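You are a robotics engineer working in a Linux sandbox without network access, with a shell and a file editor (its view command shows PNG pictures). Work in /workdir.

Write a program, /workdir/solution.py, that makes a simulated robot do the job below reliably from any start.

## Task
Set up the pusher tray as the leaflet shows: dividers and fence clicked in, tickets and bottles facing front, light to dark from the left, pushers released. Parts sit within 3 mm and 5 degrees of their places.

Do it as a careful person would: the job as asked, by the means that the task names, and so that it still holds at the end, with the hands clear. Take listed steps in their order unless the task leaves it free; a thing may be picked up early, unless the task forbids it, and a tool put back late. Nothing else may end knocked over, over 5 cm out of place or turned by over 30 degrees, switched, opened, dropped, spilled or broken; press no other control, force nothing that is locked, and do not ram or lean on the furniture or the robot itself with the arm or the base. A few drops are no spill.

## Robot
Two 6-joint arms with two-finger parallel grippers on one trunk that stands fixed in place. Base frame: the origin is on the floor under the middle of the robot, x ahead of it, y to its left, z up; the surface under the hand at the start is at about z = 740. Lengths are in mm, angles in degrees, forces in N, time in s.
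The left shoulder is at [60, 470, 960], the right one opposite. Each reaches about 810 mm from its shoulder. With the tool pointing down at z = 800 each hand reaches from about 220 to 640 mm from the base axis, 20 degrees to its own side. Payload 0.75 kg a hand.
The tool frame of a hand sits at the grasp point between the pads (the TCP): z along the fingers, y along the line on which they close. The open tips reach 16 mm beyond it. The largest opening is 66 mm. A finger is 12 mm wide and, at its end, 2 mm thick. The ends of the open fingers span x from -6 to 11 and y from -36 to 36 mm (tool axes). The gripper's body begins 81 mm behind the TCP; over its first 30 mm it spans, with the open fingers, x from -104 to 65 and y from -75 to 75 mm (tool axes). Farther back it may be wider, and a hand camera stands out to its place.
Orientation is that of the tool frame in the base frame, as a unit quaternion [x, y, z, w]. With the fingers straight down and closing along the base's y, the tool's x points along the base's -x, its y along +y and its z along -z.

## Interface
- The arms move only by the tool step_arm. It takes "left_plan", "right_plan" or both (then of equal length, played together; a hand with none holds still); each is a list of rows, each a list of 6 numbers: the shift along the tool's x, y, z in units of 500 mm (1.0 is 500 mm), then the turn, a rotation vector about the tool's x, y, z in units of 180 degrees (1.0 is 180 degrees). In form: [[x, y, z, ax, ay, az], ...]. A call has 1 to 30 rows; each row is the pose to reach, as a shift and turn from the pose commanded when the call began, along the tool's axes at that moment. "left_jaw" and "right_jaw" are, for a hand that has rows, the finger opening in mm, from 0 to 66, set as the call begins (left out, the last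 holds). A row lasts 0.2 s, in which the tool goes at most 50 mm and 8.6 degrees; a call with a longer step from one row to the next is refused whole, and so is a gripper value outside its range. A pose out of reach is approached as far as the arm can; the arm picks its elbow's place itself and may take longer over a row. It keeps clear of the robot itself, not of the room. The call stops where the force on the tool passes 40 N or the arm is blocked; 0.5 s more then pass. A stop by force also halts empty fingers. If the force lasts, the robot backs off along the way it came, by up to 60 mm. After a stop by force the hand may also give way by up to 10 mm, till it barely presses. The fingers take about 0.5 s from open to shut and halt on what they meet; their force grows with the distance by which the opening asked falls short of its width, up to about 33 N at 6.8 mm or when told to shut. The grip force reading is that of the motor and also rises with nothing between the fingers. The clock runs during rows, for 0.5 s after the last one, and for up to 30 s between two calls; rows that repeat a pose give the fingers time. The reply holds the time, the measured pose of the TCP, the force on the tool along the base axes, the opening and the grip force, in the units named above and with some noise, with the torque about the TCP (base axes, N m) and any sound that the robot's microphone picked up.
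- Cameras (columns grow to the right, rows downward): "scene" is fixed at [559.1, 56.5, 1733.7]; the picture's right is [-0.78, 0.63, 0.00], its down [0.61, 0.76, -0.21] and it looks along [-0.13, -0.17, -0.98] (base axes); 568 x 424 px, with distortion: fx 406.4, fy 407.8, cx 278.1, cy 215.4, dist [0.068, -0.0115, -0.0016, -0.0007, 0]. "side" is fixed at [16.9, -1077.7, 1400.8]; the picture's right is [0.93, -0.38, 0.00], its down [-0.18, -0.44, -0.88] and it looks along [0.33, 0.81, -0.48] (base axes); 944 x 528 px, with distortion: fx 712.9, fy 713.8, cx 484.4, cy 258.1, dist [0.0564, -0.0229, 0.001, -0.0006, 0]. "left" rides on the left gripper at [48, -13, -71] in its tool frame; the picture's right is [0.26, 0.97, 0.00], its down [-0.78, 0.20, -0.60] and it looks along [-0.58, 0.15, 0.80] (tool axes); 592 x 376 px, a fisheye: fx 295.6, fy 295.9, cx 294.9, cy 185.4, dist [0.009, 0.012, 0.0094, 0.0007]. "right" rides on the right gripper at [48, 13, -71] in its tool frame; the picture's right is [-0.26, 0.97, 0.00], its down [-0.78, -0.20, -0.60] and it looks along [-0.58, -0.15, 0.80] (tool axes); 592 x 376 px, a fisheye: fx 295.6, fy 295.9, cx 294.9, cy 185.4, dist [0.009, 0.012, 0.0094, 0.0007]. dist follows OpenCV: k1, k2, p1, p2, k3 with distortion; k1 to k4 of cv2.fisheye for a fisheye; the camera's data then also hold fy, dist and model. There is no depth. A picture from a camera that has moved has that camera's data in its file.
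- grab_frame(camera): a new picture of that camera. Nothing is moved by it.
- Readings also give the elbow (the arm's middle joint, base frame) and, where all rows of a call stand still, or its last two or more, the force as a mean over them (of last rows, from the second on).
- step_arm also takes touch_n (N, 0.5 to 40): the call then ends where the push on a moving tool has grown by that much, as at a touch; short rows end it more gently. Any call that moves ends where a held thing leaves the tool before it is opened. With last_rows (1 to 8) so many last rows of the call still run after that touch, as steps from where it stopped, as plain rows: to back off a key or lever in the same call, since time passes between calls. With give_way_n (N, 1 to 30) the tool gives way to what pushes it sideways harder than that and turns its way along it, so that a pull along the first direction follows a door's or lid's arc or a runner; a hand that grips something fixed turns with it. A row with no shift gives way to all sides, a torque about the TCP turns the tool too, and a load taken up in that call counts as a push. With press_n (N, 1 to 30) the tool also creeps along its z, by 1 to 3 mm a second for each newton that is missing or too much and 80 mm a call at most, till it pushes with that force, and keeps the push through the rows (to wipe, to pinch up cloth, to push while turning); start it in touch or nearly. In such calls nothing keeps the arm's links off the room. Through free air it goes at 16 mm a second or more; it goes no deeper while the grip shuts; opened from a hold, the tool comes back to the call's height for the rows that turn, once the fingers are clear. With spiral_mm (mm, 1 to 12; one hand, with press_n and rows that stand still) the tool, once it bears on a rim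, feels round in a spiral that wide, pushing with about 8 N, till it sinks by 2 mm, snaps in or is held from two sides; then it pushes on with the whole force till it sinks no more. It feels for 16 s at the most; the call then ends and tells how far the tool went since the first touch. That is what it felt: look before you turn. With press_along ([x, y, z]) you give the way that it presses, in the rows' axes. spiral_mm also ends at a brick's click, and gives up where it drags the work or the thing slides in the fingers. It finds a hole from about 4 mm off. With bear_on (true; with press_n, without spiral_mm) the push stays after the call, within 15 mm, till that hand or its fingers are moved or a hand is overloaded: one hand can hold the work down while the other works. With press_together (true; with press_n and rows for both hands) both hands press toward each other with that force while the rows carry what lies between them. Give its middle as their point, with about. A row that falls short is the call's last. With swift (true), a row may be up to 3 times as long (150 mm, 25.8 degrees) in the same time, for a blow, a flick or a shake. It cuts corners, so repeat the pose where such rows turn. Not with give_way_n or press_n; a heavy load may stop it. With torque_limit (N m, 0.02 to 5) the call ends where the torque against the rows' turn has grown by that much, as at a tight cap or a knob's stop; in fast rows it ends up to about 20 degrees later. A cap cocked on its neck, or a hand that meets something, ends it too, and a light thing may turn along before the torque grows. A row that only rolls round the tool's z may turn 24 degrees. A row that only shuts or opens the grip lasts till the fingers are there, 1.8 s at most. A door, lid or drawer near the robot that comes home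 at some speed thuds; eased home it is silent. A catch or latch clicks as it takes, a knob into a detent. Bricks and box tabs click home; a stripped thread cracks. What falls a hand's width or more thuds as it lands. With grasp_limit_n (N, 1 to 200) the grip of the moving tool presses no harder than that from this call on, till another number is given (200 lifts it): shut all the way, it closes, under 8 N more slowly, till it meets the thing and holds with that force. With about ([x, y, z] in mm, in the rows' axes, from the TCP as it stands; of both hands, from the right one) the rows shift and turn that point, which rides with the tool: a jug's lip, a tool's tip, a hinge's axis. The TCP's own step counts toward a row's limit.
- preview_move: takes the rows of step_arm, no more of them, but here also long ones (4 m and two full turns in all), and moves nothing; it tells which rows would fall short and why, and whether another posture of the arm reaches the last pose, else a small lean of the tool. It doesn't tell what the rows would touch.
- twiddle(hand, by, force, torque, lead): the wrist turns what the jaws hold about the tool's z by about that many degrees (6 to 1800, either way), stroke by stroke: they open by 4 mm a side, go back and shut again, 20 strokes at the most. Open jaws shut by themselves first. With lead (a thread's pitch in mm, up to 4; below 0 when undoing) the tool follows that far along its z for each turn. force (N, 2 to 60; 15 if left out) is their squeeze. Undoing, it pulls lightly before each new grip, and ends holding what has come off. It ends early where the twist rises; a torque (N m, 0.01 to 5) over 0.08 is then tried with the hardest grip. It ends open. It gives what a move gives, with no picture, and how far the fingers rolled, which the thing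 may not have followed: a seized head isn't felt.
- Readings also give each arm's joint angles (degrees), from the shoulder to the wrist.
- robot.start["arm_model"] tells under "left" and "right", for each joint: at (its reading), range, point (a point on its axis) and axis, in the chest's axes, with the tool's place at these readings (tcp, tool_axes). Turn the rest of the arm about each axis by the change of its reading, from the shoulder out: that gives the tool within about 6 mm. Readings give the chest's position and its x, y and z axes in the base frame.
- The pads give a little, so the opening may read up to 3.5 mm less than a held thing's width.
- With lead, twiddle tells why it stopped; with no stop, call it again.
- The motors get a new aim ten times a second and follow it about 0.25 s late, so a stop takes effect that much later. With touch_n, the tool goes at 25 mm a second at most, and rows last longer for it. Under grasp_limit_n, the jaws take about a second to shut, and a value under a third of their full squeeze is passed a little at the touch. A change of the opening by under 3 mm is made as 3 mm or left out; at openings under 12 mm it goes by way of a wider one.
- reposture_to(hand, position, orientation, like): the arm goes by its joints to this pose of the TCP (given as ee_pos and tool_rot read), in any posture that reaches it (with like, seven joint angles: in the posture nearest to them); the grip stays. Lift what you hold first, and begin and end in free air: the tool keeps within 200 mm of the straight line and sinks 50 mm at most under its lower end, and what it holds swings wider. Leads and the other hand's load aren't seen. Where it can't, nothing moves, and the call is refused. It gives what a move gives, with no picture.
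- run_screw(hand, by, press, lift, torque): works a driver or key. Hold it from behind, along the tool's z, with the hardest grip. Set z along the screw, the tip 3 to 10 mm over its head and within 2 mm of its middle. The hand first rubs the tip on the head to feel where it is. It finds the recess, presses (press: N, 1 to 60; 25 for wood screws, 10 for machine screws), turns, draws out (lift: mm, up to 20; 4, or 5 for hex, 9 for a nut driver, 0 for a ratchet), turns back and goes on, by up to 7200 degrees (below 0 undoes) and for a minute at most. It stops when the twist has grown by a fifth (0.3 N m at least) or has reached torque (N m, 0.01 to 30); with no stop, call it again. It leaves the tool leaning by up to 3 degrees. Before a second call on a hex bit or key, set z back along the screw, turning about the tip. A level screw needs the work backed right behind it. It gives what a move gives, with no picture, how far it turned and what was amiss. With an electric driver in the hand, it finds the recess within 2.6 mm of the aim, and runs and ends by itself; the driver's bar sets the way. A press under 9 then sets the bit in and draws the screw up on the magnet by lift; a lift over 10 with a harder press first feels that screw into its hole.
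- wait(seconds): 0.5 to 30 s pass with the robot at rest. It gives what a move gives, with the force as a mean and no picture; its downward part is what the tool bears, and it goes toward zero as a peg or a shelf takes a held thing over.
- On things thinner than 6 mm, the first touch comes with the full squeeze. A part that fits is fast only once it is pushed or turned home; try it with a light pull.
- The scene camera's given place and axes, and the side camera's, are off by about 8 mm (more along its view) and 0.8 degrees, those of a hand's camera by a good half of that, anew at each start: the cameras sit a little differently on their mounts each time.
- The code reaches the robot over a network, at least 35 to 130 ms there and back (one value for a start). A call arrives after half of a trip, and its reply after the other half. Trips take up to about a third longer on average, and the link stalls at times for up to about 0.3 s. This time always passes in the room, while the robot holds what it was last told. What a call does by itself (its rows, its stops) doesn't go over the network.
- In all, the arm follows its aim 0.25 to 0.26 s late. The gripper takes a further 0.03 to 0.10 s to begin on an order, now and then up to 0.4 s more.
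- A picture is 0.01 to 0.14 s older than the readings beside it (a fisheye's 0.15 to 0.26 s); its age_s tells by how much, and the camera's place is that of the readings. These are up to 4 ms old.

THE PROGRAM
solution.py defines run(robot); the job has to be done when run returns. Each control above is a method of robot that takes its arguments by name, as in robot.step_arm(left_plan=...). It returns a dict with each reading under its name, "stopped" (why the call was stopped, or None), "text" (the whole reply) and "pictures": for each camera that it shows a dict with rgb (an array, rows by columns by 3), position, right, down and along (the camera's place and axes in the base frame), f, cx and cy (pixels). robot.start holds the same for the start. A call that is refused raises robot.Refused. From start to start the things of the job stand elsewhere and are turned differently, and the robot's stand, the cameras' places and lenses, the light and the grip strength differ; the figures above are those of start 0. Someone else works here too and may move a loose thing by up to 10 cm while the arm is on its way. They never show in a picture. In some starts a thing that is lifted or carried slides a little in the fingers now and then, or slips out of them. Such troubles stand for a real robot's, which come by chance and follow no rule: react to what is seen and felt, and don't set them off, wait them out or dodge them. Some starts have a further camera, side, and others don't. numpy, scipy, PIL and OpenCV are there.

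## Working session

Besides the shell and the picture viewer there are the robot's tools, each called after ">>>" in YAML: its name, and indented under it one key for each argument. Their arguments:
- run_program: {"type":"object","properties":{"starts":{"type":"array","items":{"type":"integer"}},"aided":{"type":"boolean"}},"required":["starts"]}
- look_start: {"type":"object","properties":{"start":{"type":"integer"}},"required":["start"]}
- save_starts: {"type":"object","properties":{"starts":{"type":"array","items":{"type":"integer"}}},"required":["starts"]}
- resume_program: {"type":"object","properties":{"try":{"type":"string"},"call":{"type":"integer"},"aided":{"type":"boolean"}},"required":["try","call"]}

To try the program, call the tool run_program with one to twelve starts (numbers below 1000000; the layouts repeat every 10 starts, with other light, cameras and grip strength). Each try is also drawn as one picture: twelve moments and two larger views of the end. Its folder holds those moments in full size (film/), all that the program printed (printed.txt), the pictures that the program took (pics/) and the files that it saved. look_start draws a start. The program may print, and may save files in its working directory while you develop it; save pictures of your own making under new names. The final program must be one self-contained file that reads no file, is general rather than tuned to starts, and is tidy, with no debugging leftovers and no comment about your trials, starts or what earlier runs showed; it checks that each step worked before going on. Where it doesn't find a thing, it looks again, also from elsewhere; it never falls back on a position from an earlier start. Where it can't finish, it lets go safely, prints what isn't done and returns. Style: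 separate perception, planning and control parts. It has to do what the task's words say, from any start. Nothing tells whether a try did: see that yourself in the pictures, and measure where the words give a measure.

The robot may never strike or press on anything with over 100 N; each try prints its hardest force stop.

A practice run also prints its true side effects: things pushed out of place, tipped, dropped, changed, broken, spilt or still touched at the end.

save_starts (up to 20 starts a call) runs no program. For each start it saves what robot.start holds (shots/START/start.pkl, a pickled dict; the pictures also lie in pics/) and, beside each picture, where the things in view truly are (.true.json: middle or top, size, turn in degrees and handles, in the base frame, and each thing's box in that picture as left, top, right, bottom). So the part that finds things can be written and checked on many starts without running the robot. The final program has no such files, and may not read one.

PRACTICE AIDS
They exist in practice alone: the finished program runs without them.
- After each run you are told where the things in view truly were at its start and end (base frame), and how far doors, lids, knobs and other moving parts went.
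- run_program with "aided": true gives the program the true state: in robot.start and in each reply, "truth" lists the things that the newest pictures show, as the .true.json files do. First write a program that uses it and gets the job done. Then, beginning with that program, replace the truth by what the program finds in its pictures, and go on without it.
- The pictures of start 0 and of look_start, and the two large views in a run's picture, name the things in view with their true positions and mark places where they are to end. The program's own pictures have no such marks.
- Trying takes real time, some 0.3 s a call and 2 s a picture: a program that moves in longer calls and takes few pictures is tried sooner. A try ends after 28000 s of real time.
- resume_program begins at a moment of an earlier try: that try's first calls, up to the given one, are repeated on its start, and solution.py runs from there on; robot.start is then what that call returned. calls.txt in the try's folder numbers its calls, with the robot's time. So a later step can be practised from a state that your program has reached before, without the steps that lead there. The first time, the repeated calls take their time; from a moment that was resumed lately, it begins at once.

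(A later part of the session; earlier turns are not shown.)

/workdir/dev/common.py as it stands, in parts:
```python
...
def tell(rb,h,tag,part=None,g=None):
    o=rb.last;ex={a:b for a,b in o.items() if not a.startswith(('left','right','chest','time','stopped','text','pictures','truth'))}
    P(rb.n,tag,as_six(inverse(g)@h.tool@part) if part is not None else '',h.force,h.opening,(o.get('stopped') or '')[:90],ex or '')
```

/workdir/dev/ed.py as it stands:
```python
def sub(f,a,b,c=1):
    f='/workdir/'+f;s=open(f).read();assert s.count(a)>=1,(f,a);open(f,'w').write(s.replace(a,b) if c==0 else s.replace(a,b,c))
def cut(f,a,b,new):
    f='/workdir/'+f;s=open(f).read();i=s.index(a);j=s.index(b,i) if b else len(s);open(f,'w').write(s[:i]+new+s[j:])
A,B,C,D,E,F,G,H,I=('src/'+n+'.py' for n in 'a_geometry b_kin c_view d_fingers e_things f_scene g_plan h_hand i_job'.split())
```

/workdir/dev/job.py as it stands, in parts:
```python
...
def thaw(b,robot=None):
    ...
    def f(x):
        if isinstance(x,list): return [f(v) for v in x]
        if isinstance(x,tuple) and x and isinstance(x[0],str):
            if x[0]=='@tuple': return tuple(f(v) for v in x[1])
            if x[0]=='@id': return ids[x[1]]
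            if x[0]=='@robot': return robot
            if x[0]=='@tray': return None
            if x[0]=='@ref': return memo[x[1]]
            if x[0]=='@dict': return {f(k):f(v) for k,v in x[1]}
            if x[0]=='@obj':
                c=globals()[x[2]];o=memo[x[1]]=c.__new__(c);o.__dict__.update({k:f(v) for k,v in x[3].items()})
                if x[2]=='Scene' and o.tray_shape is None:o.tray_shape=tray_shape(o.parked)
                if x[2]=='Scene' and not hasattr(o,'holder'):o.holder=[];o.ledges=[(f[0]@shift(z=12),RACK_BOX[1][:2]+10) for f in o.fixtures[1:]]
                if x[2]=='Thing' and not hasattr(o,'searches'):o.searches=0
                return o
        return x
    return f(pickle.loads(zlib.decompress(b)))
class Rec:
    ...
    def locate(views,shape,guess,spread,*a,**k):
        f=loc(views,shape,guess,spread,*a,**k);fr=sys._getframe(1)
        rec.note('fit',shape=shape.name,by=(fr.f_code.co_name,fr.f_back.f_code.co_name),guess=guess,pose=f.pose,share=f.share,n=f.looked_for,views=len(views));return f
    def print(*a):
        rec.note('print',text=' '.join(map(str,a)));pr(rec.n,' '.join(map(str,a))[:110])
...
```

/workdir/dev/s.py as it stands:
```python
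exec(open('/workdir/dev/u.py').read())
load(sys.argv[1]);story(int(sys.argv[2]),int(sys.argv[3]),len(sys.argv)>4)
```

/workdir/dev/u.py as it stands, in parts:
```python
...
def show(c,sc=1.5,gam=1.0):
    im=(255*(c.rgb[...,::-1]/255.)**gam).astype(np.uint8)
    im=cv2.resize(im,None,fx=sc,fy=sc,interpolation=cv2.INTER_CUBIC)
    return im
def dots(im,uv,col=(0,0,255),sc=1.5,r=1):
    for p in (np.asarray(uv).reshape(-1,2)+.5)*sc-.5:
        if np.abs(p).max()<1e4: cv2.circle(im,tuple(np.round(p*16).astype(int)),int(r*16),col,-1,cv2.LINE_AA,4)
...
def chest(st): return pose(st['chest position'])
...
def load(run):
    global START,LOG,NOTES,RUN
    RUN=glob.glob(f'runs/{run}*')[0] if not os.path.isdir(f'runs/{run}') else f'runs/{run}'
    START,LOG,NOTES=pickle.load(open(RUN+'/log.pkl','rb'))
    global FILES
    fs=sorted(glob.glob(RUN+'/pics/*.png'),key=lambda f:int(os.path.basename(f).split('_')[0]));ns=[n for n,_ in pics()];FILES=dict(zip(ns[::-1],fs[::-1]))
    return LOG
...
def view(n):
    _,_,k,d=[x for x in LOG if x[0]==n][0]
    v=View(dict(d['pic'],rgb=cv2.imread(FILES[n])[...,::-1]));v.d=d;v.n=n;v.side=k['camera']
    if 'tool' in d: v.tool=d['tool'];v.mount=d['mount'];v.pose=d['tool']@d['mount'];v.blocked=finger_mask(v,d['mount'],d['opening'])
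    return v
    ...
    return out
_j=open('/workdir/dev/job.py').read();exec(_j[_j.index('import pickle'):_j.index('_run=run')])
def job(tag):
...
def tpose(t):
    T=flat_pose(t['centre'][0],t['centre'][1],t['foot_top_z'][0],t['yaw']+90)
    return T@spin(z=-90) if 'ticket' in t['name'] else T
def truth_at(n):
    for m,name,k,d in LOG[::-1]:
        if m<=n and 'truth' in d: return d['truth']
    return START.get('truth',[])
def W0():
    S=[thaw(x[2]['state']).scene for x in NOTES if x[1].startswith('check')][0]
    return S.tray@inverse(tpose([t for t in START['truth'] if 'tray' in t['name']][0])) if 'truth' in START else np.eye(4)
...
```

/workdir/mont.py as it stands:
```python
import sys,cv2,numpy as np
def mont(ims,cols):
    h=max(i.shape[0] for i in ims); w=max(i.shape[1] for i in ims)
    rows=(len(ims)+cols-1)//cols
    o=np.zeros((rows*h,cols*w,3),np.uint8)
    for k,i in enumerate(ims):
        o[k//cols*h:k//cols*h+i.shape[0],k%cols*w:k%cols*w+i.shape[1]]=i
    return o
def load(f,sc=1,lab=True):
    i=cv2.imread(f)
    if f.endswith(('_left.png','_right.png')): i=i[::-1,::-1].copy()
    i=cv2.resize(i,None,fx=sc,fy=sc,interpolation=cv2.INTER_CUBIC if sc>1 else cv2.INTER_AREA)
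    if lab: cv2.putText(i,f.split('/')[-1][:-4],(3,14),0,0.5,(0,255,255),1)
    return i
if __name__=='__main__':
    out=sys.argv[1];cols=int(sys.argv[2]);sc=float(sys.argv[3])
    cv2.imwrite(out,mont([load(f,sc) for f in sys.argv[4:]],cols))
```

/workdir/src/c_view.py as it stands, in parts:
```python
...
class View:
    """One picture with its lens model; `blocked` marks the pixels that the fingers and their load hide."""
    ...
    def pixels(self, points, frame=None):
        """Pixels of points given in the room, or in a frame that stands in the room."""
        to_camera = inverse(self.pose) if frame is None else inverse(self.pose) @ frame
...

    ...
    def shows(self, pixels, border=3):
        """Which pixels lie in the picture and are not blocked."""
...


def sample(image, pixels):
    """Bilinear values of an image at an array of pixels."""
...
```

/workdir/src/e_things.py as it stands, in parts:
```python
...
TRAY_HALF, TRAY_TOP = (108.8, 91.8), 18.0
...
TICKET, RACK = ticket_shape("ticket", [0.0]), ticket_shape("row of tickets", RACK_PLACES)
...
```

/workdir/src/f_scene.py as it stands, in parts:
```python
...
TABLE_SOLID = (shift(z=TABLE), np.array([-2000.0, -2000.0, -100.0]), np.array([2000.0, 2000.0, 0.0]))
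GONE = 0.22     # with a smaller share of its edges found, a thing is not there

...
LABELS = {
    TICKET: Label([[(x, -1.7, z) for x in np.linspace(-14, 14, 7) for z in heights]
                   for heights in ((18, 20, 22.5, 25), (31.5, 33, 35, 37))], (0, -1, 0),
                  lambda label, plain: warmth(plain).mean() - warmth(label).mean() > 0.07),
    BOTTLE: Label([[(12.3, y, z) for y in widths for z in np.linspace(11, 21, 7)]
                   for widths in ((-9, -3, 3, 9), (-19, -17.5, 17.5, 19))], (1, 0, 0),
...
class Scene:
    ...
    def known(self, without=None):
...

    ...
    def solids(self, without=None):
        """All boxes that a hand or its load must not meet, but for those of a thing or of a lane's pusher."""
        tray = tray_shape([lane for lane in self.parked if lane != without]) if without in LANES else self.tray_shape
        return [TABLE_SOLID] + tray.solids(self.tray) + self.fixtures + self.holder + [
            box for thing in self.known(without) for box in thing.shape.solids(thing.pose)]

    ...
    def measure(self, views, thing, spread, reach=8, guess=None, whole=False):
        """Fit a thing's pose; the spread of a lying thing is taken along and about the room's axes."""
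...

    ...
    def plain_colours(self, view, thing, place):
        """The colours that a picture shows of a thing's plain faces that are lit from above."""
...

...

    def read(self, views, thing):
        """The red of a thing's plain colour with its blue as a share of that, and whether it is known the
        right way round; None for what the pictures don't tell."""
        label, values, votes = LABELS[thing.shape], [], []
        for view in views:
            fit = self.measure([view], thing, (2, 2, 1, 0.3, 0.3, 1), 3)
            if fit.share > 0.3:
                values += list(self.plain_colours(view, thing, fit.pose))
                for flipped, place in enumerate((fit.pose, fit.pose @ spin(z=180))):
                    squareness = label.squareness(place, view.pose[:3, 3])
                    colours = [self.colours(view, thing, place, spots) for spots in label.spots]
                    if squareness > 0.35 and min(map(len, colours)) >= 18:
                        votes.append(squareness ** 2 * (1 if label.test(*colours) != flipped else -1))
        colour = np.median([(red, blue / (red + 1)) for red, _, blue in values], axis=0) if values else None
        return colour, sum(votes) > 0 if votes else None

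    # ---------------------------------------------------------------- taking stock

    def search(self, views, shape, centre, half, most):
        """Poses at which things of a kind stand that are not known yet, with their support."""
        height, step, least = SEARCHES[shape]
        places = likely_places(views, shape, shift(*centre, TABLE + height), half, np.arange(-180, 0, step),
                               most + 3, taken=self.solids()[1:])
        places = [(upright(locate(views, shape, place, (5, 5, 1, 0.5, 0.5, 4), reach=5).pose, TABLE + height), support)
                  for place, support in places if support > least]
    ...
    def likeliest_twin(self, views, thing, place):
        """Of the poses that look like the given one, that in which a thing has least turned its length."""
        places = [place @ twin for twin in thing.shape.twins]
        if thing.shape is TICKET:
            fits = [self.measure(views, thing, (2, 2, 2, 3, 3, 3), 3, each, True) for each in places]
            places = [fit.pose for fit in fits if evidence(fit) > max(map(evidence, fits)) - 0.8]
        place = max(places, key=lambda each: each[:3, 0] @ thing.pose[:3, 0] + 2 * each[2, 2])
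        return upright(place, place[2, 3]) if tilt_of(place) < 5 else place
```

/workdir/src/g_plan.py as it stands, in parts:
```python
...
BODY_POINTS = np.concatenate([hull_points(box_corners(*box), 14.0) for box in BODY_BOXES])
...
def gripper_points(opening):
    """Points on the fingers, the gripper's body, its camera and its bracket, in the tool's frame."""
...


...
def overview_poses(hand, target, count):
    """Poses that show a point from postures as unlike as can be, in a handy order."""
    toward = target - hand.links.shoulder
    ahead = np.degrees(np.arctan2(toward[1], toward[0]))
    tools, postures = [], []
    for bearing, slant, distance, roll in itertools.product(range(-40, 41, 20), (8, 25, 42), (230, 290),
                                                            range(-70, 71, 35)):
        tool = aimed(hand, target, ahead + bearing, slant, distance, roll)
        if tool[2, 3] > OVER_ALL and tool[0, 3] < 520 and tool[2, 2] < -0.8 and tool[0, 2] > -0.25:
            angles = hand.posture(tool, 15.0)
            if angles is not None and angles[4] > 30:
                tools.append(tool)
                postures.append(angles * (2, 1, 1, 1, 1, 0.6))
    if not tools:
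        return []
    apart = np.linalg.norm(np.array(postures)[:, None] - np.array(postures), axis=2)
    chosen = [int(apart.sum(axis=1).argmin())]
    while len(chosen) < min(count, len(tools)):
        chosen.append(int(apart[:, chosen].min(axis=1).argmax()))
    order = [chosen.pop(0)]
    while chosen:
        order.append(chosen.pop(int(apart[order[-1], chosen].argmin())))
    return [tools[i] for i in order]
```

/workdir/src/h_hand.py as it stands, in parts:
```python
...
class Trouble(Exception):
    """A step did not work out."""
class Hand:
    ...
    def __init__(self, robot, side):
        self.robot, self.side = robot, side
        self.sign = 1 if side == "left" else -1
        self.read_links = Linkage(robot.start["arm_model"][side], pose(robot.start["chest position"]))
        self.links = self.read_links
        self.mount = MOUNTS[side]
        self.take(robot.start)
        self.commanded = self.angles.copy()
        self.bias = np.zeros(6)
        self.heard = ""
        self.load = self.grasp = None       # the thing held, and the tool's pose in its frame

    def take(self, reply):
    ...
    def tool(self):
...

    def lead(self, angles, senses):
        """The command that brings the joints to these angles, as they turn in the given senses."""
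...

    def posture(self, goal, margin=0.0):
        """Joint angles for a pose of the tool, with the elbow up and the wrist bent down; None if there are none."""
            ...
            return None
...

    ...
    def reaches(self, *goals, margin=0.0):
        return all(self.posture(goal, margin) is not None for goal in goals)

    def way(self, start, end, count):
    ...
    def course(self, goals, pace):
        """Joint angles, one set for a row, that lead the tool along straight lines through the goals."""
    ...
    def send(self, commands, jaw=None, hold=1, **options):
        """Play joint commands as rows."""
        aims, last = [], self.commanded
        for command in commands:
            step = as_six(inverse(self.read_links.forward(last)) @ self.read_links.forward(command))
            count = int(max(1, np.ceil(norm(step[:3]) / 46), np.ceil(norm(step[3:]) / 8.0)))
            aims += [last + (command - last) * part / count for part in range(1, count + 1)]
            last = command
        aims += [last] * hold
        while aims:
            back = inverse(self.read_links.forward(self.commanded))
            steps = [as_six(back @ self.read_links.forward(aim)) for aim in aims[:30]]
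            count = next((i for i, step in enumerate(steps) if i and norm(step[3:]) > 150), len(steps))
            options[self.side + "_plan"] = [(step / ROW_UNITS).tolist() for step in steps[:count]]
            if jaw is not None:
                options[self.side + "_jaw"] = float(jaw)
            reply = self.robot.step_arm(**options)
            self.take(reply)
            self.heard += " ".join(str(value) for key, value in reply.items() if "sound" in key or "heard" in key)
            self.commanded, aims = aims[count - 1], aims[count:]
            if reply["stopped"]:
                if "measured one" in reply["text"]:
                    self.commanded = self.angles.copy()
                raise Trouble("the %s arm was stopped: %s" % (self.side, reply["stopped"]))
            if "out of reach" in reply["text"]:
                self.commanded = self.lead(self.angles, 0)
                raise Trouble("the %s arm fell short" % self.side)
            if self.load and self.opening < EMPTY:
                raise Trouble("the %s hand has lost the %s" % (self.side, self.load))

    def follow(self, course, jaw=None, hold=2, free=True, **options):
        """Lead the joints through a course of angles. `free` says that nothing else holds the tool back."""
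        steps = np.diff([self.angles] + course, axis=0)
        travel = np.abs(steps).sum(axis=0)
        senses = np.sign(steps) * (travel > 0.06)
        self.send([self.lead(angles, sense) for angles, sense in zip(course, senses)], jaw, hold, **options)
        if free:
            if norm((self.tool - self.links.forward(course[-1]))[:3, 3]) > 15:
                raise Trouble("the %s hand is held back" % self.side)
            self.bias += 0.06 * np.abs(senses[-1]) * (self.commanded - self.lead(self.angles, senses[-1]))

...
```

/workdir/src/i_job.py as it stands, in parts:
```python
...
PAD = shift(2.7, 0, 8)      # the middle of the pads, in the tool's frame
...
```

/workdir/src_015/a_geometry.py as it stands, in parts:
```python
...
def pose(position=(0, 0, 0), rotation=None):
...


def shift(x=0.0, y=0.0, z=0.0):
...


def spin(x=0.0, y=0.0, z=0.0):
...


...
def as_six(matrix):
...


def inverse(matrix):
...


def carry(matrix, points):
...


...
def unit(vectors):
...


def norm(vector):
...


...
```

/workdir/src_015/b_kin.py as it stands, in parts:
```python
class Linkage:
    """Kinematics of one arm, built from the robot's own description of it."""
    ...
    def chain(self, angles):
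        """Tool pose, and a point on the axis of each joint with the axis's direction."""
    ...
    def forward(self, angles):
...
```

```bash
cd /workdir && cat > /tmp/t.py <<'X'
exec(open('/workdir/dev/u.py').read())
out=[]
for r in sorted(glob.glob('runs/01[358]_*')):
    load(os.path.basename(r));K={s:Linkage(START['arm_model'][s],chest(START)) for s in('left','right')}
    for n,name,k,d in LOG:
        if name=='step_arm':
            s='left' if 'left_plan' in k else 'right';q=np.array(d[s+'_joint angles'])[K[s].moving];t,p,_=K[s].chain(q)
            b=carry(t,BODY_POINTS);out.append((min(p[4][0],p[3][0]),r[5:],n,s,p[3].round(),p[4].round(),b[b[:,0].argmin()].round(),d['stack'][4:6]))
for key in (lambda e:e[0],lambda e:e[5][0],lambda e:e[6][0]):
  out.sort(key=key);seen=set()
  for e in out:
    if e[1] not in seen and len(seen)<7: seen.add(e[1]);print(e[1:])
  print()
X
python3 /tmp/t.py; grep -n "out of reach" -r runs/01[358]*/calls.txt | head -3
```

```text
('015_start59', 557, 'right', array([  37., -491., 1126.]), array([ 111., -426., 1106.]), array([  83., -416.,  980.]), ['travel', 'overview'])
('015_start64', 598, 'right', array([  43., -458., 1138.]), array([ 123., -515., 1120.]), array([  73., -435., 1044.]), ['travel', 'overview'])
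('018_start62', 593, 'right', array([  74., -336., 1178.]), array([  84., -246., 1136.]), array([  34., -283., 1032.]), ['travel', 'overview'])
('018_start72', 598, 'right', array([  85., -342., 1175.]), array([ 102., -254., 1132.]), array([  49., -289., 1028.]), ['travel', 'overview'])
('015_start55', 518, 'right', array([ 103., -359., 1096.]), array([ 123., -310., 1011.]), array([ 118., -242.,  910.]), ['travel', 'identify'])
('015_start52', 566, 'right', array([ 108., -366., 1082.]), array([ 125., -329.,  991.]), array([ 118., -354.,  864.]), ['travel', 'identify'])
('015_start56', 524, 'right', array([ 108., -426., 1086.]), array([ 142., -396.,  997.]), array([ 141., -428.,  872.]), ['travel', 'identify'])

('018_start62', 593, 'right', array([  74., -336., 1178.]), array([  84., -246., 1136.]), array([  34., -283., 1032.]), ['travel', 'overview'])
('018_start72', 598, 'right', array([  85., -342., 1175.]), array([ 102., -254., 1132.]), array([  49., -289., 1028.]), ['travel', 'overview'])
('015_start59', 557, 'right', array([  37., -491., 1126.]), array([ 111., -426., 1106.]), array([  83., -416.,  980.]), ['travel', 'overview'])
('015_start55', 519, 'right', array([ 106., -351., 1081.]), array([ 122., -312.,  990.]), array([ 116., -243.,  890.]), ['travel', 'identify'])
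('015_start68', 471, 'right', array([ 110., -276., 1080.]), array([ 122., -225.,  995.]), array([ 120., -250.,  868.]), ['travel', 'identify'])
('015_start64', 598, 'right', array([  43., -458., 1138.]), array([ 123., -515., 1120.]), array([  73., -435., 1044.]), ['travel', 'overview'])
('015_start58', 453, 'right', array([ 111., -281., 1077.]), array([ 124., -233.,  990.]), array([ 121., -259.,  863.]), ['travel', 'identify'])

('018_start62', 593, 'right', array([  74., -336., 1178.]), array([  84., -246., 1136.]), array([  34., -283., 1032.]), ['travel', 'overview'])
('018_start72', 584, 'right', array([ 109., -385., 1148.]), array([ 150., -312., 1093.]), array([  44., -288., 1002.]), ['travel', 'overview'])
('015_start64', 598, 'right', array([  43., -458., 1138.]), array([ 123., -515., 1120.]), array([  73., -435., 1044.]), ['travel', 'overview'])
('015_start59', 557, 'right', array([  37., -491., 1126.]), array([ 111., -426., 1106.]), array([  83., -416.,  980.]), ['travel', 'overview'])
('015_start50', 604, 'left', array([ 111.,  227., 1150.]), array([ 129.,  144., 1097.]), array([ 93., 114., 977.]), ['travel', 'overview'])
('015_start55', 519, 'right', array([ 106., -351., 1081.]), array([ 122., -312.,  990.]), array([ 116., -243.,  890.]), ['travel', 'identify'])
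('015_start52', 566, 'right', array([ 108., -366., 1082.]), array([ 125., -329.,  991.]), array([ 118., -354.,  864.]), ['travel', 'identify'])
```

View /workdir/start0/pics/000_side.png

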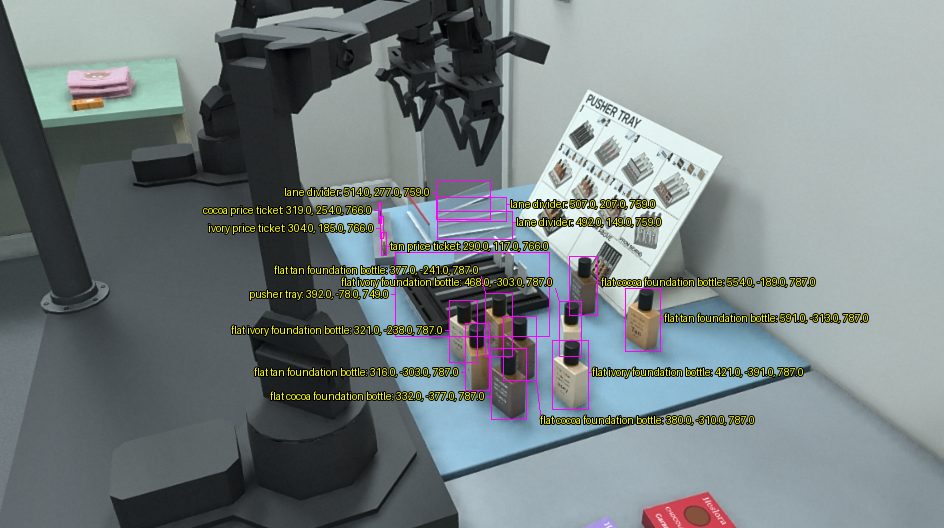

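```bash
cd /workdir && cat > /tmp/t.py <<'X'
exec(open('/workdir/dev/u.py').read())
st=pickle.load(open(sorted(glob.glob('shots/*/start.pkl'))[0],'rb'));print(sorted(glob.glob('shots/*/start.pkl'))[0],st['pictures'].keys())
ims=[]
for c in ('scene','side'):
    v=View(st['pictures'][c]);im=show(v,1.5 if c=='scene' else 1,0.6);sc=1.5 if c=='scene' else 1
    for x,z,col in ((150,800,(0,0,255)),(150,840,(0,255,0)),(180,760,(255,0,255))):
        dots(im,v.pixels([(x,y,z) for y in range(-600,600,20)]),col,sc,1.2)
    ims.append(im)
cv2.imwrite('v/a.png',mont(ims,2))
X
python3 /tmp/t.py
```

```text
shots/0/start.pkl dict_keys(['scene', 'right', 'left', 'side'])
```

View /workdir/v/a.png

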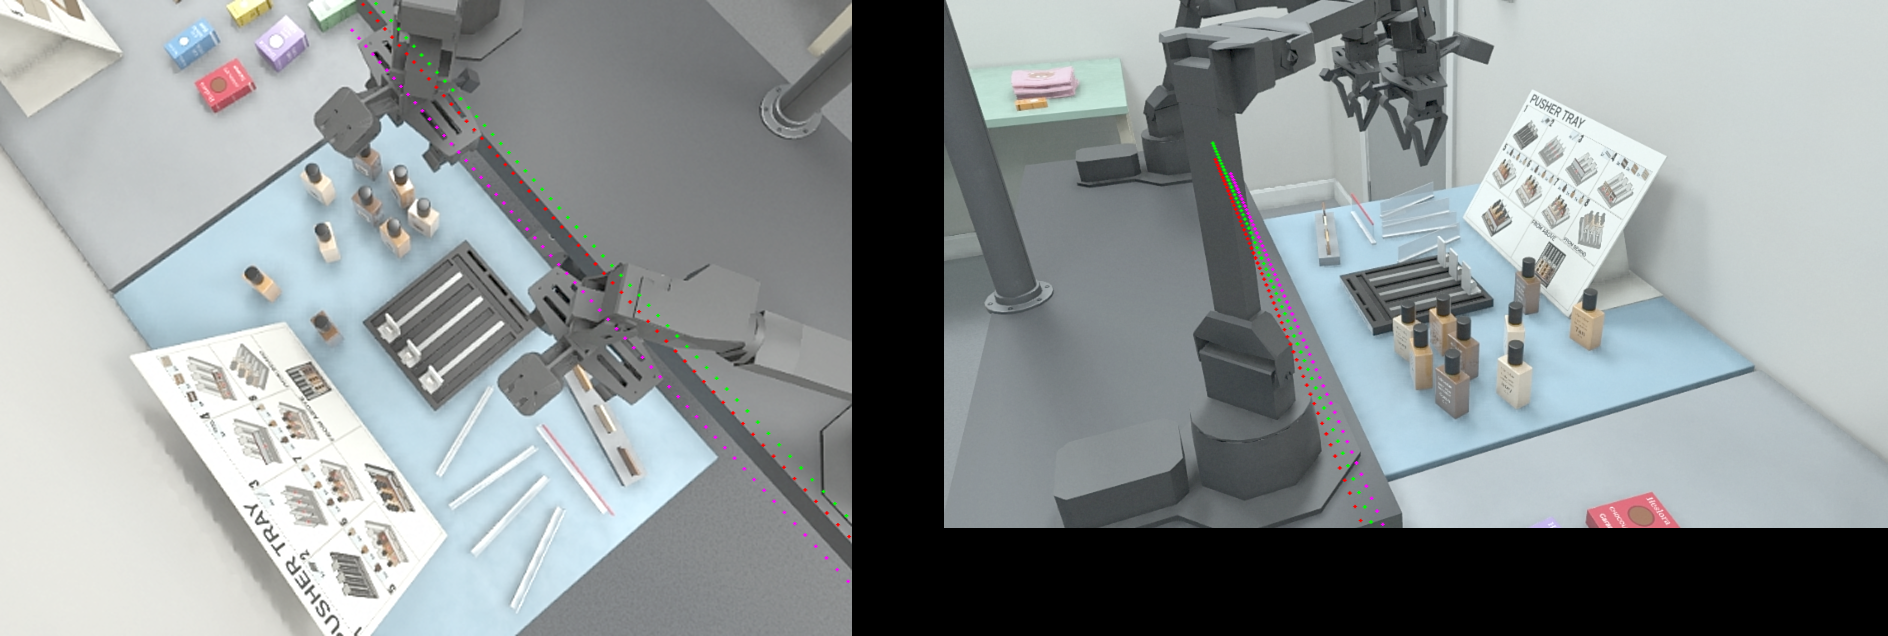

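```bash
cd /workdir && cat > /tmp/t.py <<'X'
exec(open('/workdir/dev/u.py').read())
for f in sorted(glob.glob('shots/*/start.pkl'))[:12]:
    st=pickle.load(open(f,'rb'))
    if 'side' not in st['pictures']: continue
    V=[View(st['pictures'][c]) for c in('scene','side')];xs=np.arange(120,200,2.);zs=np.arange(790,900,3.)
    def sc(v,x,z,ys):
        p=v.pixels([(x,y,z) for y in ys]);q=v.pixels([(x+1,y,z) for y in ys]);n=unit(q-p);ok=v.shows(p)
        d=sample(v.images['grey'],p+n)-sample(v.images['grey'],p-n);return np.median(d[ok]) if ok.any() else 0
    A=np.array([[max(0,-sc(V[0],x,z,np.arange(-300,600,15))) for z in zs] for x in xs]);B=np.array([[max(0,sc(V[1],x,z,np.arange(-550,0,15))) for z in zs] for x in xs])
    i,j=np.unravel_index((A*B).argmax(),A.shape);print(f,xs[i],zs[j],A[i,j],B[i,j],st['chest position'])
X
python3 /tmp/t.py
```

```text
shots/0/start.pkl 176.0 859.0 15.878646850585938 41.67633819580078 [-0.1, 0.2, 960.0]
shots/1/start.pkl 188.0 805.0 21.140151977539062 35.86613464355469 [0.1, 0.2, 959.9]
shots/10/start.pkl 188.0 838.0 12.150047302246094 33.806121826171875 [0.1, -0.0, 960.1]
shots/11/start.pkl 184.0 817.0 20.6416072845459 36.855464935302734 [0.1, -0.1, 960.0]
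shots/12/start.pkl 178.0 841.0 14.1336669921875 29.630020141601562 [0.2, -0.1, 960.0]
shots/13/start.pkl 174.0 847.0 13.496810913085938 56.439613342285156 [0.0, 0.0, 960.0]
shots/14/start.pkl 178.0 847.0 32.90794372558594 12.387994766235352 [0.1, 0.0, 960.1]
shots/15/start.pkl 178.0 865.0 28.389034271240234 39.54410934448242 [-0.0, -0.2, 959.8]
shots/16/start.pkl 160.0 829.0 22.802114486694336 1.1216354370117188 [0.1, -0.1, 960.0]
shots/17/start.pkl 166.0 847.0 15.764583587646484 0.343597412109375 [-0.0, -0.0, 960.1]
shots/18/start.pkl 182.0 829.0 18.33050537109375 21.394119262695312 [0.0, -0.2, 959.9]
shots/19/start.pkl 164.0 871.0 12.336769104003906 56.66145324707031 [0.0, 0.0, 960.0]
```

```bash
cd /workdir && cat > /tmp/t.py <<'X'
exec(open('/workdir/dev/u.py').read())
out=[];P=gripper_points(40)
for r in sorted(glob.glob('runs/01[58]_*')):
    load(os.path.basename(r));K={s:Linkage(START['arm_model'][s],chest(START)) for s in('left','right')}
    for n,name,k,d in LOG:
        if name=='step_arm':
            s='left' if 'left_plan' in k else 'right';q=np.array(d[s+'_joint angles'])[K[s].moving];t=K[s].forward(q)
            b=carry(t,P);c=np.maximum(b[:,0]-178,b[:,2]-850);i=c.argmin();out.append((round(c[i]),r[5:],n,s,b[i].round(),P[i].round(),[x for x in d['stack'][3:7] if x not in('w','travel')][0]))
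out.sort(key=lambda e:e[0])
for f in (lambda e:e[-1]=='identify',lambda e:e[-1]!='identify' and e[1] not in('015_start59','015_start64','018_start62','018_start72')):
  seen=set()
  for e in filter(f,out):
    if e[1] not in seen and len(seen)<14: seen.add(e[1]);print(e)
  print()
X
python3 /tmp/t.py
```

```text
(-13, '018_start69', 325, 'right', array([ 151., -212.,  837.]), array([ 66.,  26., -65.]), 'identify')
(-11, '015_start55', 519, 'right', array([ 132., -294.,  839.]), array([ 66.,  26., -65.]), 'identify')
(-10, '015_start58', 453, 'right', array([ 135., -259.,  840.]), array([ 66., -26., -65.]), 'identify')
(-10, '015_start59', 327, 'right', array([ 148., -218.,  840.]), array([ 66.,  26., -65.]), 'identify')
(-9, '015_start52', 566, 'right', array([ 132., -356.,  841.]), array([ 66., -26., -65.]), 'identify')
(-9, '018_start67', 348, 'right', array([ 147., -274.,  841.]), array([ 66., -26., -65.]), 'identify')
(-7, '018_start61', 596, 'right', array([ 171., -327.,  842.]), array([ 66., -26., -65.]), 'identify')
(-7, '018_start62', 459, 'right', array([ 155., -317.,  843.]), array([ 66., -26., -65.]), 'identify')
(-6, '018_start78', 448, 'right', array([ 137., -262.,  844.]), array([ 66., -26., -65.]), 'identify')
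(-5, '015_start68', 471, 'right', array([ 134., -251.,  845.]), array([ 66., -26., -65.]), 'identify')
(-5, '018_start63', 460, 'right', array([ 169., -258.,  845.]), array([ 66.,  26., -65.]), 'identify')
(-4, '015_start54', 580, 'right', array([ 167., -336.,  846.]), array([ 66.,  26., -65.]), 'identify')
(-4, '018_start72', 572, 'right', array([ 158., -276.,  846.]), array([ 66.,  -6., -65.]), 'identify')
(-4, '018_start74', 584, 'right', array([ 170., -329.,  846.]), array([ 66., -26., -65.]), 'identify')

(-3, '015_start53', 143, 'left', array([175., -75., 844.]), array([ 66., -26., -85.]), 'put')
(-1, '015_start56', 141, 'left', array([177., -48., 848.]), array([ 66.,   9., -74.]), 'put')
(-1, '018_start66', 141, 'left', array([177., -85., 848.]), array([ 66., -26., -65.]), 'put')
(1, '018_start63', 142, 'left', array([176., -76., 851.]), array([ 66., -26., -85.]), 'put')
(3, '018_start69', 146, 'left', array([181., -45., 851.]), array([ 66.,  26., -92.]), 'put')
(7, '018_start70', 170, 'left', array([185., -28., 856.]), array([ 66.,  26., -85.]), 'put')
(8, '018_start61', 200, 'left', array([186., -30., 858.]), array([ 66.,  26., -92.]), 'put')
(9, '015_start51', 200, 'left', array([187., -28., 851.]), array([ 66.,  26., -92.]), 'put')
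(10, '018_start60', 171, 'left', array([184., -27., 860.]), array([ 66.,  26., -92.]), 'put')
(11, '015_start54', 195, 'left', array([189., -83., 860.]), array([ 66.,  -3., -80.]), 'put')
(11, '018_start74', 195, 'left', array([188., -82., 861.]), array([ 66.,  -3., -80.]), 'put')
(17, '018_start65', 242, 'left', array([195., -41., 860.]), array([ 66.,  26., -92.]), 'put')
(18, '015_start55', 199, 'left', array([196., -42., 865.]), array([ 66.,  26., -92.]), 'put')
(19, '015_start52', 277, 'left', array([197., 247., 869.]), array([ 36., -75., -99.]), 'pick')
```

```bash
cd /workdir && python3 dev/s.py 018_start65 92 145 m | cut -c1-170 | grep -v "tray measure" | head -70
```

```text
92 ['follow', 'move'] 414.6 18.8 803.9 miss 1.3 -0.0 -0.8 F 1.7 -1.8 3.1 w 1.8  
94 ['follow', 'move'] 413.9 19.0 797.1 miss 0.6 -0.0 -0.7 F 1.8 -1.5 2.8 w 1.8  
95 ['follow', 'move'] 413.9 18.7 793.5 miss 0.6 -0.3 4.9 F -2.4 2.7 8.5 w 1.8  
96 ['press', 'lower'] 413.7 18.6 793.3  F -0.7 0.2 7.8 w 1.8  
97 ['follow', 'move'] 413.9 17.9 810.8 miss 0.2 -0.6 1.0 F 0.9 -1.7 -5.5 w 1.8  
98 ['follow', 'move'] 412.6 18.5 804.6 miss -0.7 -0.5 -0.2 F -6.8 12.0 1.6 w 1.8  
100 ['follow', 'move'] 412.6 18.3 797.5 miss -1.1 -1.0 -0.2 F 1.0 -2.6 2.4 w 1.8  
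101 ['follow', 'move'] 414.1 18.6 793.3 miss 0.4 -0.7 4.9 F -0.2 -3.0 8.9 w 1.8  
102 ['press', 'lower'] 414.1 18.7 793.4  F -1.8 1.8 8.3 w 1.8  
103 ['follow', 'move'] 414.2 18.0 811.0 miss 0.1 -0.6 1.4 F 0.2 -1.0 -5.5 w 1.8  
104 ['follow', 'move'] 412.5 19.6 803.6 miss 1.3 0.8 -1.0 F 0.2 1.0 2.0 w 1.8  
106 ['follow', 'move'] 412.0 19.9 797.0 miss 0.8 0.9 -0.7 F -0.3 2.1 3.1 w 1.8  
107 ['follow', 'move'] 413.0 18.9 793.7 miss 1.9 -0.1 5.1 F -0.9 3.5 7.1 w 1.8  
108 ['press', 'lower'] 413.4 18.6 793.6  F 2.6 -4.8 7.5 w 1.8  
109 ['follow', 'move'] 414.1 17.6 810.1 miss 0.7 -1.0 0.4 F 0.6 -1.7 -5.4 w 1.8  
110 ['follow', 'move'] 414.8 20.1 804.5 miss -1.3 0.4 -0.2 F -7.4 11.5 1.4 w 1.8  
112 ['follow', 'move'] 415.1 18.1 799.2 miss -0.9 -1.6 1.4 F -4.8 7.1 2.7 w 1.8  
113 ['follow', 'move'] 416.4 17.5 797.1 miss 0.3 -2.2 8.6 F -1.8 -0.7 10.4 w 1.8  
114 ['press', 'lower'] 416.1 17.7 797.1  F -2.7 2.9 7.2 w 1.8  
114 PRINT high divider 1 9.3
115 ['follow', 'move'] 416.8 17.3 811.3 miss 0.7 -0.4 1.6 F 1.5 -2.8 -5.2 w 1.8  
116 ['follow', 'move'] 413.6 17.0 804.3 miss -0.3 -0.4 -0.4 F -6.7 12.5 1.7 w 1.8  
118 ['follow', 'move'] 413.6 17.1 797.2 miss -0.1 -0.1 -0.4 F 0.6 -0.3 3.5 w 1.8  
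119 ['follow', 'move'] 415.0 17.6 796.4 miss 1.3 0.4 8.0 F -3.8 4.2 11.5 w 1.8  
120 ['press', 'lower'] 414.9 18.5 795.9  F -1.1 1.4 6.5 w 1.8  
120 PRINT high divider 1 8.3
121 ['follow', 'move'] 414.7 17.9 810.9 miss -0.2 -0.6 1.3 F 1.0 -1.6 -5.5 w 1.8  
122 ['follow', 'move'] 411.8 20.5 804.7 miss -1.4 -0.6 0.1 F 6.8 -12.7 -4.6 w 1.8  
124 ['follow', 'move'] 412.0 20.2 796.7 miss -1.1 -0.9 -0.1 F -0.3 -0.9 2.9 w 1.8  
125 ['follow', 'move'] 413.5 19.5 793.4 miss 0.3 -1.5 5.7 F -1.7 2.0 7.8 w 1.8  
126 ['press', 'lower'] 413.7 19.6 793.4  F 2.5 -5.0 6.5 w 1.8  
126 PRINT high divider 1 6.6
127 ['follow', 'move'] 413.7 20.1 808.2 miss 0.0 0.5 -0.7 F -0.2 0.2 -5.5 w 1.8  
128 ['follow', 'move'] 407.6 19.9 803.1 miss 0.2 1.6 -0.8 F 0.2 0.3 2.7 w 1.8  
130 ['follow', 'move'] 408.0 18.7 798.3 miss 0.5 0.4 0.4 F -5.5 9.8 2.8 w 1.8  
131 ['follow', 'move'] 409.0 17.1 797.3 miss 1.5 -1.2 8.7 F -6.0 9.1 9.8 w 1.8  
132 ['press', 'lower'] 408.9 18.8 795.0  F 2.7 -4.0 6.1 w 1.8  
132 PRINT high divider 1 7.1
133 ['follow', 'move'] 409.5 17.9 812.2 miss 0.5 -0.9 2.4 F 2.3 -4.7 -5.1 w 1.8  
134 ['follow', 'move'] 412.0 19.0 804.2 miss -1.5 -0.2 -0.6 F -7.4 11.5 1.6 w 1.8  
136 ['follow', 'move'] 413.1 18.0 799.3 miss -0.3 -1.1 1.3 F -3.5 4.9 2.6 w 1.8  
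137 ['follow', 'move'] 414.9 18.9 794.7 miss 1.6 -0.2 5.9 F -3.1 2.6 8.3 w 1.8  
138 ['press', 'lower'] 414.5 19.2 793.2  F -2.1 3.0 6.8 w 1.8  
139 ['press', 'let_go'] 414.4 19.1 793.3  F 0.8 -2.2 -0.9 w 1.8  
140 ['grip', 'let_go'] 414.1 18.9 793.3  F 0.9 -2.2 -1.2 w 15.8  
141 ['follow', 'move'] 414.0 19.2 827.9 miss -0.1 0.3 0.6 F -0.1 0.1 -5.4 w 15.8  
142 ['follow', 'move'] 328.7 7.7 869.7 miss -1.5 0.7 1.4 F 5.0 -11.6 -2.5 w 65.6  
143    divider check_placed 0.95/94 | d 0.8 -0.3 0.4 -0.3 -0.1 0.1 | err 
143 PICK right divider -> divider 4 p25 h-0 413.8 18.9 752.0
144 ['follow', 'move'] 329.7 400.8 1060.9 miss -0.3 0.8 0.9 F -0.7 -0.4 -4.8 w 65.6  
145 ['follow', 'move'] 327.8 7.9 864.0 miss -1.9 0.9 1.0 F -2.9 -10.1 1.0 w 66.0  
```

```bash
cd /workdir && cat > dev/n9.py <<'X'
exec(open('/workdir/dev/u.py').read())
for r in sorted(sum((glob.glob(f'runs/{p}_*') for p in sys.argv[1:]),[])):
    load(os.path.basename(r));seen={};T0=START.get('truth')
    if not T0: continue
    tray=tpose([t for t in T0 if 'tray' in t['name']][0]);known=[(t['name'],np.array(t['centre'])) for t in T0];out=[]
    for n,name,k,d in LOG:
        for t in d.get('truth',[]):
            c=np.array(t['centre']);loc=carry(inverse(tray),c)
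            if t['foot_top_z'][0]<748 and ('tray' in t['name'] or (np.abs(loc[:2])>TRAY_HALF).any()) and not any(a==t['name'] and norm(b[:2]-c[:2])<4 for a,b in known):
                known.append((t['name'],c));out.append((n,t['name'][:12],c.round().astype(int).tolist()))
    print(r[5:],out)
X
python3 dev/n9.py 015 018
```

```text
015_start50 []
015_start51 []
015_start52 []
015_start53 [(521, 'flat tan fou', [592, -447, 762]), (575, 'flat tan fou', [349, -225, 787])]
015_start54 []
015_start55 []
015_start56 []
015_start57 []
015_start58 []
015_start59 []
015_start64 []
015_start68 []
018_start60 []
018_start61 []
018_start62 []
018_start63 []
018_start65 [(596, 'flat ivory f', [446, -482, 762])]
018_start66 []
018_start67 []
018_start69 []
018_start70 []
018_start72 []
018_start74 []
018_start78 []
```

```bash
cd /workdir && cat dev/n6.py dev/n4.py; python3 dev/n4.py 018
```

```text
exec(open('/workdir/dev/u.py').read())
def whole(lo):
    (l,h)=TICKET_HALF
    out=box_outline((-l,-h,0),(l,h,TICKET_TOP),-1)
    lab=[((3-l,-h,z),(l-3,-h,z),d,[(0,-1,0)]) for z,d in((LABEL_TOP,UP),(lo,DOWN))]
    return Shape('ticket',[Edges('warm or pale',out,2.0),Edges('warm',lab,3.0)],[((-l,-h,0),(l,h,TICKET_TOP))],12.,{0:(3,),1:(2,4),4:(16,)})
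NEW=whole(14.5);res={}
for r in sys.argv[1:]:
    load(r);W=W0();j=job('end');P=[n for n,c in pics()]
    for n,t,k in NOTES:
        if t=='fit' and k['shape']=='ticket' and (k['by'][0]=='look_at_load' or k['by'][1] in('measure','check_placed')):
            by=k['by'][0] if k['by'][0]!='measure' else k['by'][1]+str(k['views']);i=P.index(n);V=[view(m) for m in P[i+1-k['views']:i+1]]
            c=[W@tpose(x) for x in truth_at(n) if 'ticket' in x['name']];T=min(c,key=lambda T:norm((T-k['pose'])[:3,3]))
            if by=='look_at_load': f=locate(V,NEW,k['guess'],(2,.4,2,.4,1.5,.4),(),8,V[0].tool@PAD)
            else:
                sp={'measure1':(4,4,1.5,.5,.5,3.2),'measure2':(1.7,1.7,1.5,.5,.5,1.3)}.get(by,(3,1.5,3,1,5,1))
                f=locate(V,NEW,k['guess'],sp,j.scene.fixtures[1:]+TRAY.solids(j.scene.tray)[-1:],12 if by=='measure1' else 5)
            res.setdefault(by,[]).append(np.r_[k['share'],f.share,as_six(inverse(T)@k['pose']),as_six(inverse(T)@f.pose)])
for by,v in res.items():
    v=np.array(v);print(by,len(v),'share',v[:,:2].mean(0),v[:,:2].min(0));print('  old',v[:,2:8].mean(0),v[:,2:8].std(0));print('  new',v[:,8:].mean(0),v[:,8:].std(0))
load('016_start55');W=W0();ims=[]
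for n in (177,184,173):
    v=view(n);T=[W@tpose(x) for x in truth_at(n) if 'tan price' in x['name']][0];ims.append(overlay(v,NEW,locate([v],NEW,T,(2,2,2,1,1,1)).pose,6,w=80,h=80))
cv2.imwrite('v/a.png',mont(ims,3))
exec(open('/workdir/dev/u.py').read())
# true pose of the held thing in the tool frame at each picture, against the grasp at the pick
for r in sorted(sum((glob.glob('runs/%s_start*'%a) for a in sys.argv[1:]),[])):
    try: load(os.path.basename(r));W=W0()
    except Exception as e: continue
    picks=[(n,k) for n,t,k in NOTES if t=='pick']+[(9999,None)];o=[];cnt=0
    for (n0,k),(n1,_) in zip(picks,picks[1:]):
        kind=k['thing'].split()[-1];L=[x for x in LOG if n0<x[0]<=n1]
        g=[x for x in L if x[1]=='step_arm' and x[3]['stack'][1:3]==['grip','pick']]
        if len(g)<2 or 'tool' not in g[-1][3]: continue
        rel0=inverse(g[-1][3]['tool'])@k['pose']
        for n,name,kk,d in L:
            if name=='grab_frame' and 'look_at_load' in d['stack'] and 'truth' in d:
                c=[W@tpose(x) for x in d['truth'] if kind in x['name']];E=d['tool']@rel0
                if not c: continue
                T=min(c,key=lambda T:norm((T-E)[:3,3]));e=(inverse(E)@T)[:3,3]
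                if norm(e)<25:
                    cnt+=1
                    if abs(e[2])>2.8 or norm(e[:2])>4.5: o.append('%d %s %s'%(n,k['thing'],e.round(1)))
    print(r[5:],cnt,'; '.join(o[:6]))
018_start60 32 
018_start61 34 
018_start62 30 
018_start63 30 176 divider [ 0.6 -0.  -4.9]
018_start65 36 352 cocoa ticket [ 0.4  0.9 -4.5]; 355 cocoa ticket [ 0.6  1.1 -5. ]
018_start66 31 
018_start67 32 93 divider [ 1.   1.8 -6.7]
018_start69 30 290 tan ticket [-1.6 -4.2  0.4]
018_start70 32 
018_start72 31 
018_start74 34 
018_start78 32 
```

```bash
cd /workdir && cat > dev/n10.py <<'X'
exec(open('/workdir/dev/u.py').read())
# held tickets: recover a made-up slide
res={}
for r in sys.argv[1:]:
    load(r);W=W0();done=set()
    for n,t,k in NOTES:
        if t=='fit' and k['shape']=='ticket' and k['by'][0]=='look_at_load' and n not in done:
            done.add(n);v=view(n);c=[W@tpose(x) for x in truth_at(n) if 'ticket' in x['name']];T=min(c,key=lambda T:norm((T-k['pose'])[:3,3]))
            real=as_six(inverse(T)@k['guess'])[2]
            for name,sh in (('up',TICKET),('whole',TICKET.whole)):
                fs=[locate([v],sh,shift(z=-dz)@k['guess'],(2,.4,2,.4,1.5,.4),(),8,v.tool@PAD) for dz in (0,4,8)]
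                b=max(fs,key=lambda f:f.share+.05*(f is fs[0]))
                res.setdefault(name,[]).append(np.r_[b.share,b.looked_for,as_six(inverse(T)@b.pose)])
                if abs(real)>2.5 or abs(res[name][-1][4])>2: print(r,n,name,'real %.1f'%real,[(round(f.share,2),f.looked_for,round(as_six(inverse(T)@f.pose)[2],1)) for f in fs], 'was %.2f'%k['share'])
for by,v in res.items(): v=np.array(v);print(by,len(v),v.mean(0),v.std(0),v[:,0].min())
X
python3 dev/n10.py 018_start65 018_start66 018_start69 018_start72 018_start67 018_start60 015_start68 015_start59 2>&1 | sed 's/np.float64//g'
```

```text
018_start65 352 up real 3.5 [(0.76, 21, (2.3)), (0.81, 21, (-0.2)), (0.48, 23, (-4.6))] was 0.76
018_start65 352 whole real 3.5 [(0.62, 47, (4.3)), (0.66, 50, (-0.3)), (0.55, 53, (-3.6))] was 0.76
018_start65 355 up real 2.8 [(0.81, 21, (2.6)), (0.81, 21, (0.2)), (0.3, 23, (-5.2))] was 0.81
018_start65 355 whole real 2.8 [(0.8, 50, (2.9)), (0.71, 55, (-1.4)), (0.67, 55, (-4.4))] was 0.81
018_start66 314 whole real 2.1 [(0.55, 49, (2.1)), (0.69, 51, (-2.1)), (0.59, 54, (-5.8))] was 0.85
018_start72 316 up real -2.7 [(0.79, 14, (-1.8)), (0.41, 17, (-6.7)), (0.37, 19, (-10.7))] was 0.79
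018_start72 316 whole real -2.7 [(0.54, 50, (-2.0)), (0.42, 55, (-5.7)), (0.23, 66, (-11.6))] was 0.79
015_start68 330 up real 5.6 [(0.7, 23, (4.6)), (0.75, 24, (1.4)), (0.5, 24, (-2.2))] was 0.70
015_start68 330 whole real 5.6 [(0.85, 52, (4.9)), (0.78, 54, (2.1)), (0.62, 56, (-2.2))] was 0.70
015_start68 335 up real 3.8 [(0.91, 23, (3.5)), (0.79, 24, (0.9)), (0.27, 26, (-4.2))] was 0.91
015_start68 335 whole real 3.8 [(0.87, 53, (4.0)), (0.67, 54, (-0.2)), (0.57, 58, (-4.1))] was 0.91
015_start68 342 up real 3.7 [(0.78, 23, (3.9)), (0.46, 24, (0.2)), (0.28, 25, (-4.2))] was 0.78
015_start68 342 whole real 3.7 [(0.79, 53, (4.0)), (0.6, 57, (-0.4)), (0.57, 58, (-4.2))] was 0.78
015_start68 349 up real 3.7 [(0.78, 23, (3.8)), (0.46, 24, (0.3)), (0.28, 25, (-4.3))] was 0.78
015_start68 349 whole real 3.7 [(0.88, 52, (4.1)), (0.65, 57, (-0.5)), (0.59, 58, (-4.1))] was 0.78
015_start68 354 up real 4.1 [(0.78, 23, (4.2)), (0.5, 24, (1.4)), (0.28, 25, (-3.9))] was 0.78
015_start68 354 whole real 4.1 [(0.91, 53, (4.5)), (0.6, 57, (-0.2)), (0.56, 57, (-3.8))] was 0.78
up 58 [ 0.8  18.9   0.3   0.4   0.87  0.03  0.02  0.12] [0.09 2.92 0.67 0.58 1.1  0.19 0.23 0.33] 0.47368421052631576
whole 58 [ 0.76 53.6  -0.05  0.15  0.85 -0.14 -0.01  0.1 ] [0.08 4.91 0.75 0.56 1.46 0.21 0.36 0.33] 0.54
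```

```bash
cd /workdir && cp -r src src_018 && PYTHONPATH=dev python3 - <<'X'
from ed import *
# deck
sub(F,'''GONE = 0.22 ''','''DECK_SOLID = (np.eye(4), np.array([-400.0, -700.0, 700.0]), np.array([175.0, 700.0, 845.0]))    # the arms stand on it
GONE = 0.22 ''')
sub(F,"return [TABLE_SOLID] + tray.solids","return [TABLE_SOLID, DECK_SOLID] + tray.solids")
# label votes
cut(F,'''    def read(self, views, thing):''','''    # ---------------------------------------------------------------- taking stock''','''    def label_vote(self, view, thing, place):
        """More than zero if a picture shows a label where a pose has it, and less if it shows none there."""
        label = LABELS[thing.shape]
        squareness = label.squareness(place, view.pose[:3, 3])
        colours = [self.colours(view, thing, place, spots) for spots in label.spots]
        if squareness < 0.35 or min(map(len, colours)) < 18:
            return 0.0
        return squareness ** 2 * (1 if label.test(*colours) else -1)

    def read(self, views, thing):
        """The red of a thing's plain colour with its blue as a share of that, and whether it is known the
        right way round; None for what the pictures don't tell."""
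        values, vote = [], 0.0
        for view in views:
            fit = self.measure([view], thing, (2, 2, 1, 0.3, 0.3, 1), 3)
            if fit.share > 0.3:
                values += list(self.plain_colours(view, thing, fit.pose))
                vote += self.label_vote(view, thing, fit.pose) - self.label_vote(view, thing, fit.pose @ spin(z=180))
        colour = np.median([(red, blue / (red + 1)) for red, _, blue in values], axis=0) if values else None
        return colour, bool(vote > 0) if vote else None

''')
cut(F,'''        if thing.shape is TICKET:
            fits = [self.measure(views, thing, (2, 2, 2''','''        place = max(places, key''','''        if thing.shape is TICKET:
            votes = [np.sign(sum(self.label_vote(view, thing, each) for view in views)) for each in places]
            places = [each for each, vote in zip(places, votes) if vote == max(votes)]
''')
# hand
sub(H,'''        self.load = self.grasp = None       # the thing held, and the tool's pose in its frame
''','''        self.barred = []                    # postures that the arm has failed to reach
        self.load = self.grasp = None       # the thing held, and the tool's pose in its frame
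        self.refuge = None                  # where that thing can be set down, and the opening that frees it
''')
sub(H,'''        return all(self.posture(goal, margin) is not None for goal in goals)
''','''        return all(angles is not None and all(np.abs(angles - other).max() > 6 for other in self.barred)
                   for angles in (self.posture(goal, margin) for goal in goals))
''')
sub(H,'''                self.commanded = self.lead(self.angles, 0)
''','''                self.barred.append(last)
                self.commanded = self.lead(self.angles, 0)
''')
sub(H,'''                raise Trouble("the %s hand is held back" % self.side)''','''                self.barred.append(course[-1])
                raise Trouble("the %s hand is held back" % self.side)''')
sub(G,'''            angles = hand.posture(tool, 15.0)
            if angles is not None and angles[4] > 30:
                tools.append(tool)
                postures.append(angles * (2, 1, 1, 1, 1, 0.6))
''','''            if hand.reaches(tool, margin=15.0) and hand.posture(tool)[4] > 30:
                tools.append(tool)
                postures.append(hand.posture(tool) * (2, 1, 1, 1, 1, 0.6))
''')
sub('dev/job.py',"""                return o
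""","""                if x[2]=='Hand' and not hasattr(o,'barred'):o.barred=[];o.refuge=None
                if x[2]=='Job' and not hasattr(o,'out'):
                    o.out=[o.working] if o.working else []
                    if o.working:o.working.refuge=o.refuge
                return o
""")
X
grep -n "working\|refuge" src/*.py
```

```text
src/h_hand.py:39:        self.refuge = None                  # where that thing can be set down, and the opening that frees it
src/i_job.py:20:        self.working = None         # the hand that is out over the table
src/i_job.py:21:        self.refuge = None          # where the held thing can be set down, and the opening that frees it
src/i_job.py:55:            seen, self.working = 0, hand
src/i_job.py:75:        self.scene, self.working = Scene(tray), None
src/i_job.py:102:        if self.working not in (None, hand):
src/i_job.py:103:            self.travel(self.working, parking(self.working))
src/i_job.py:104:        self.working = hand
src/i_job.py:168:        hand.load, self.refuge = thing, (thing.pose, grasp.jaw)
src/i_job.py:225:        self.refuge, thing.tried = (self.scene.tray @ place, transfer.grasp.jaw), []
src/i_job.py:252:        """Set the held thing down at its refuge and let go."""
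src/i_job.py:253:        thing, place = hand.load, self.refuge[0]
src/i_job.py:263:        """Open the fingers on a thing that has reached its refuge, and draw back; gives a picture of it."""
src/i_job.py:266:        thing.pose, jaw = self.refuge
src/i_job.py:297:                self.refuge = (self.scene.tray @ transfer.place, transfer.grasp.jaw)
src/i_job.py:336:                if hand.tool[2, 3] < (self.refuge[0] @ hand.grasp)[2, 3] - 6:
src/i_job.py:373:        place = self.free_hand(self.working) if self.working else None
src/i_job.py:374:        self.working = None
src/i_job.py:416:            if self.working:
src/i_job.py:417:                self.free_hand(self.working)
```

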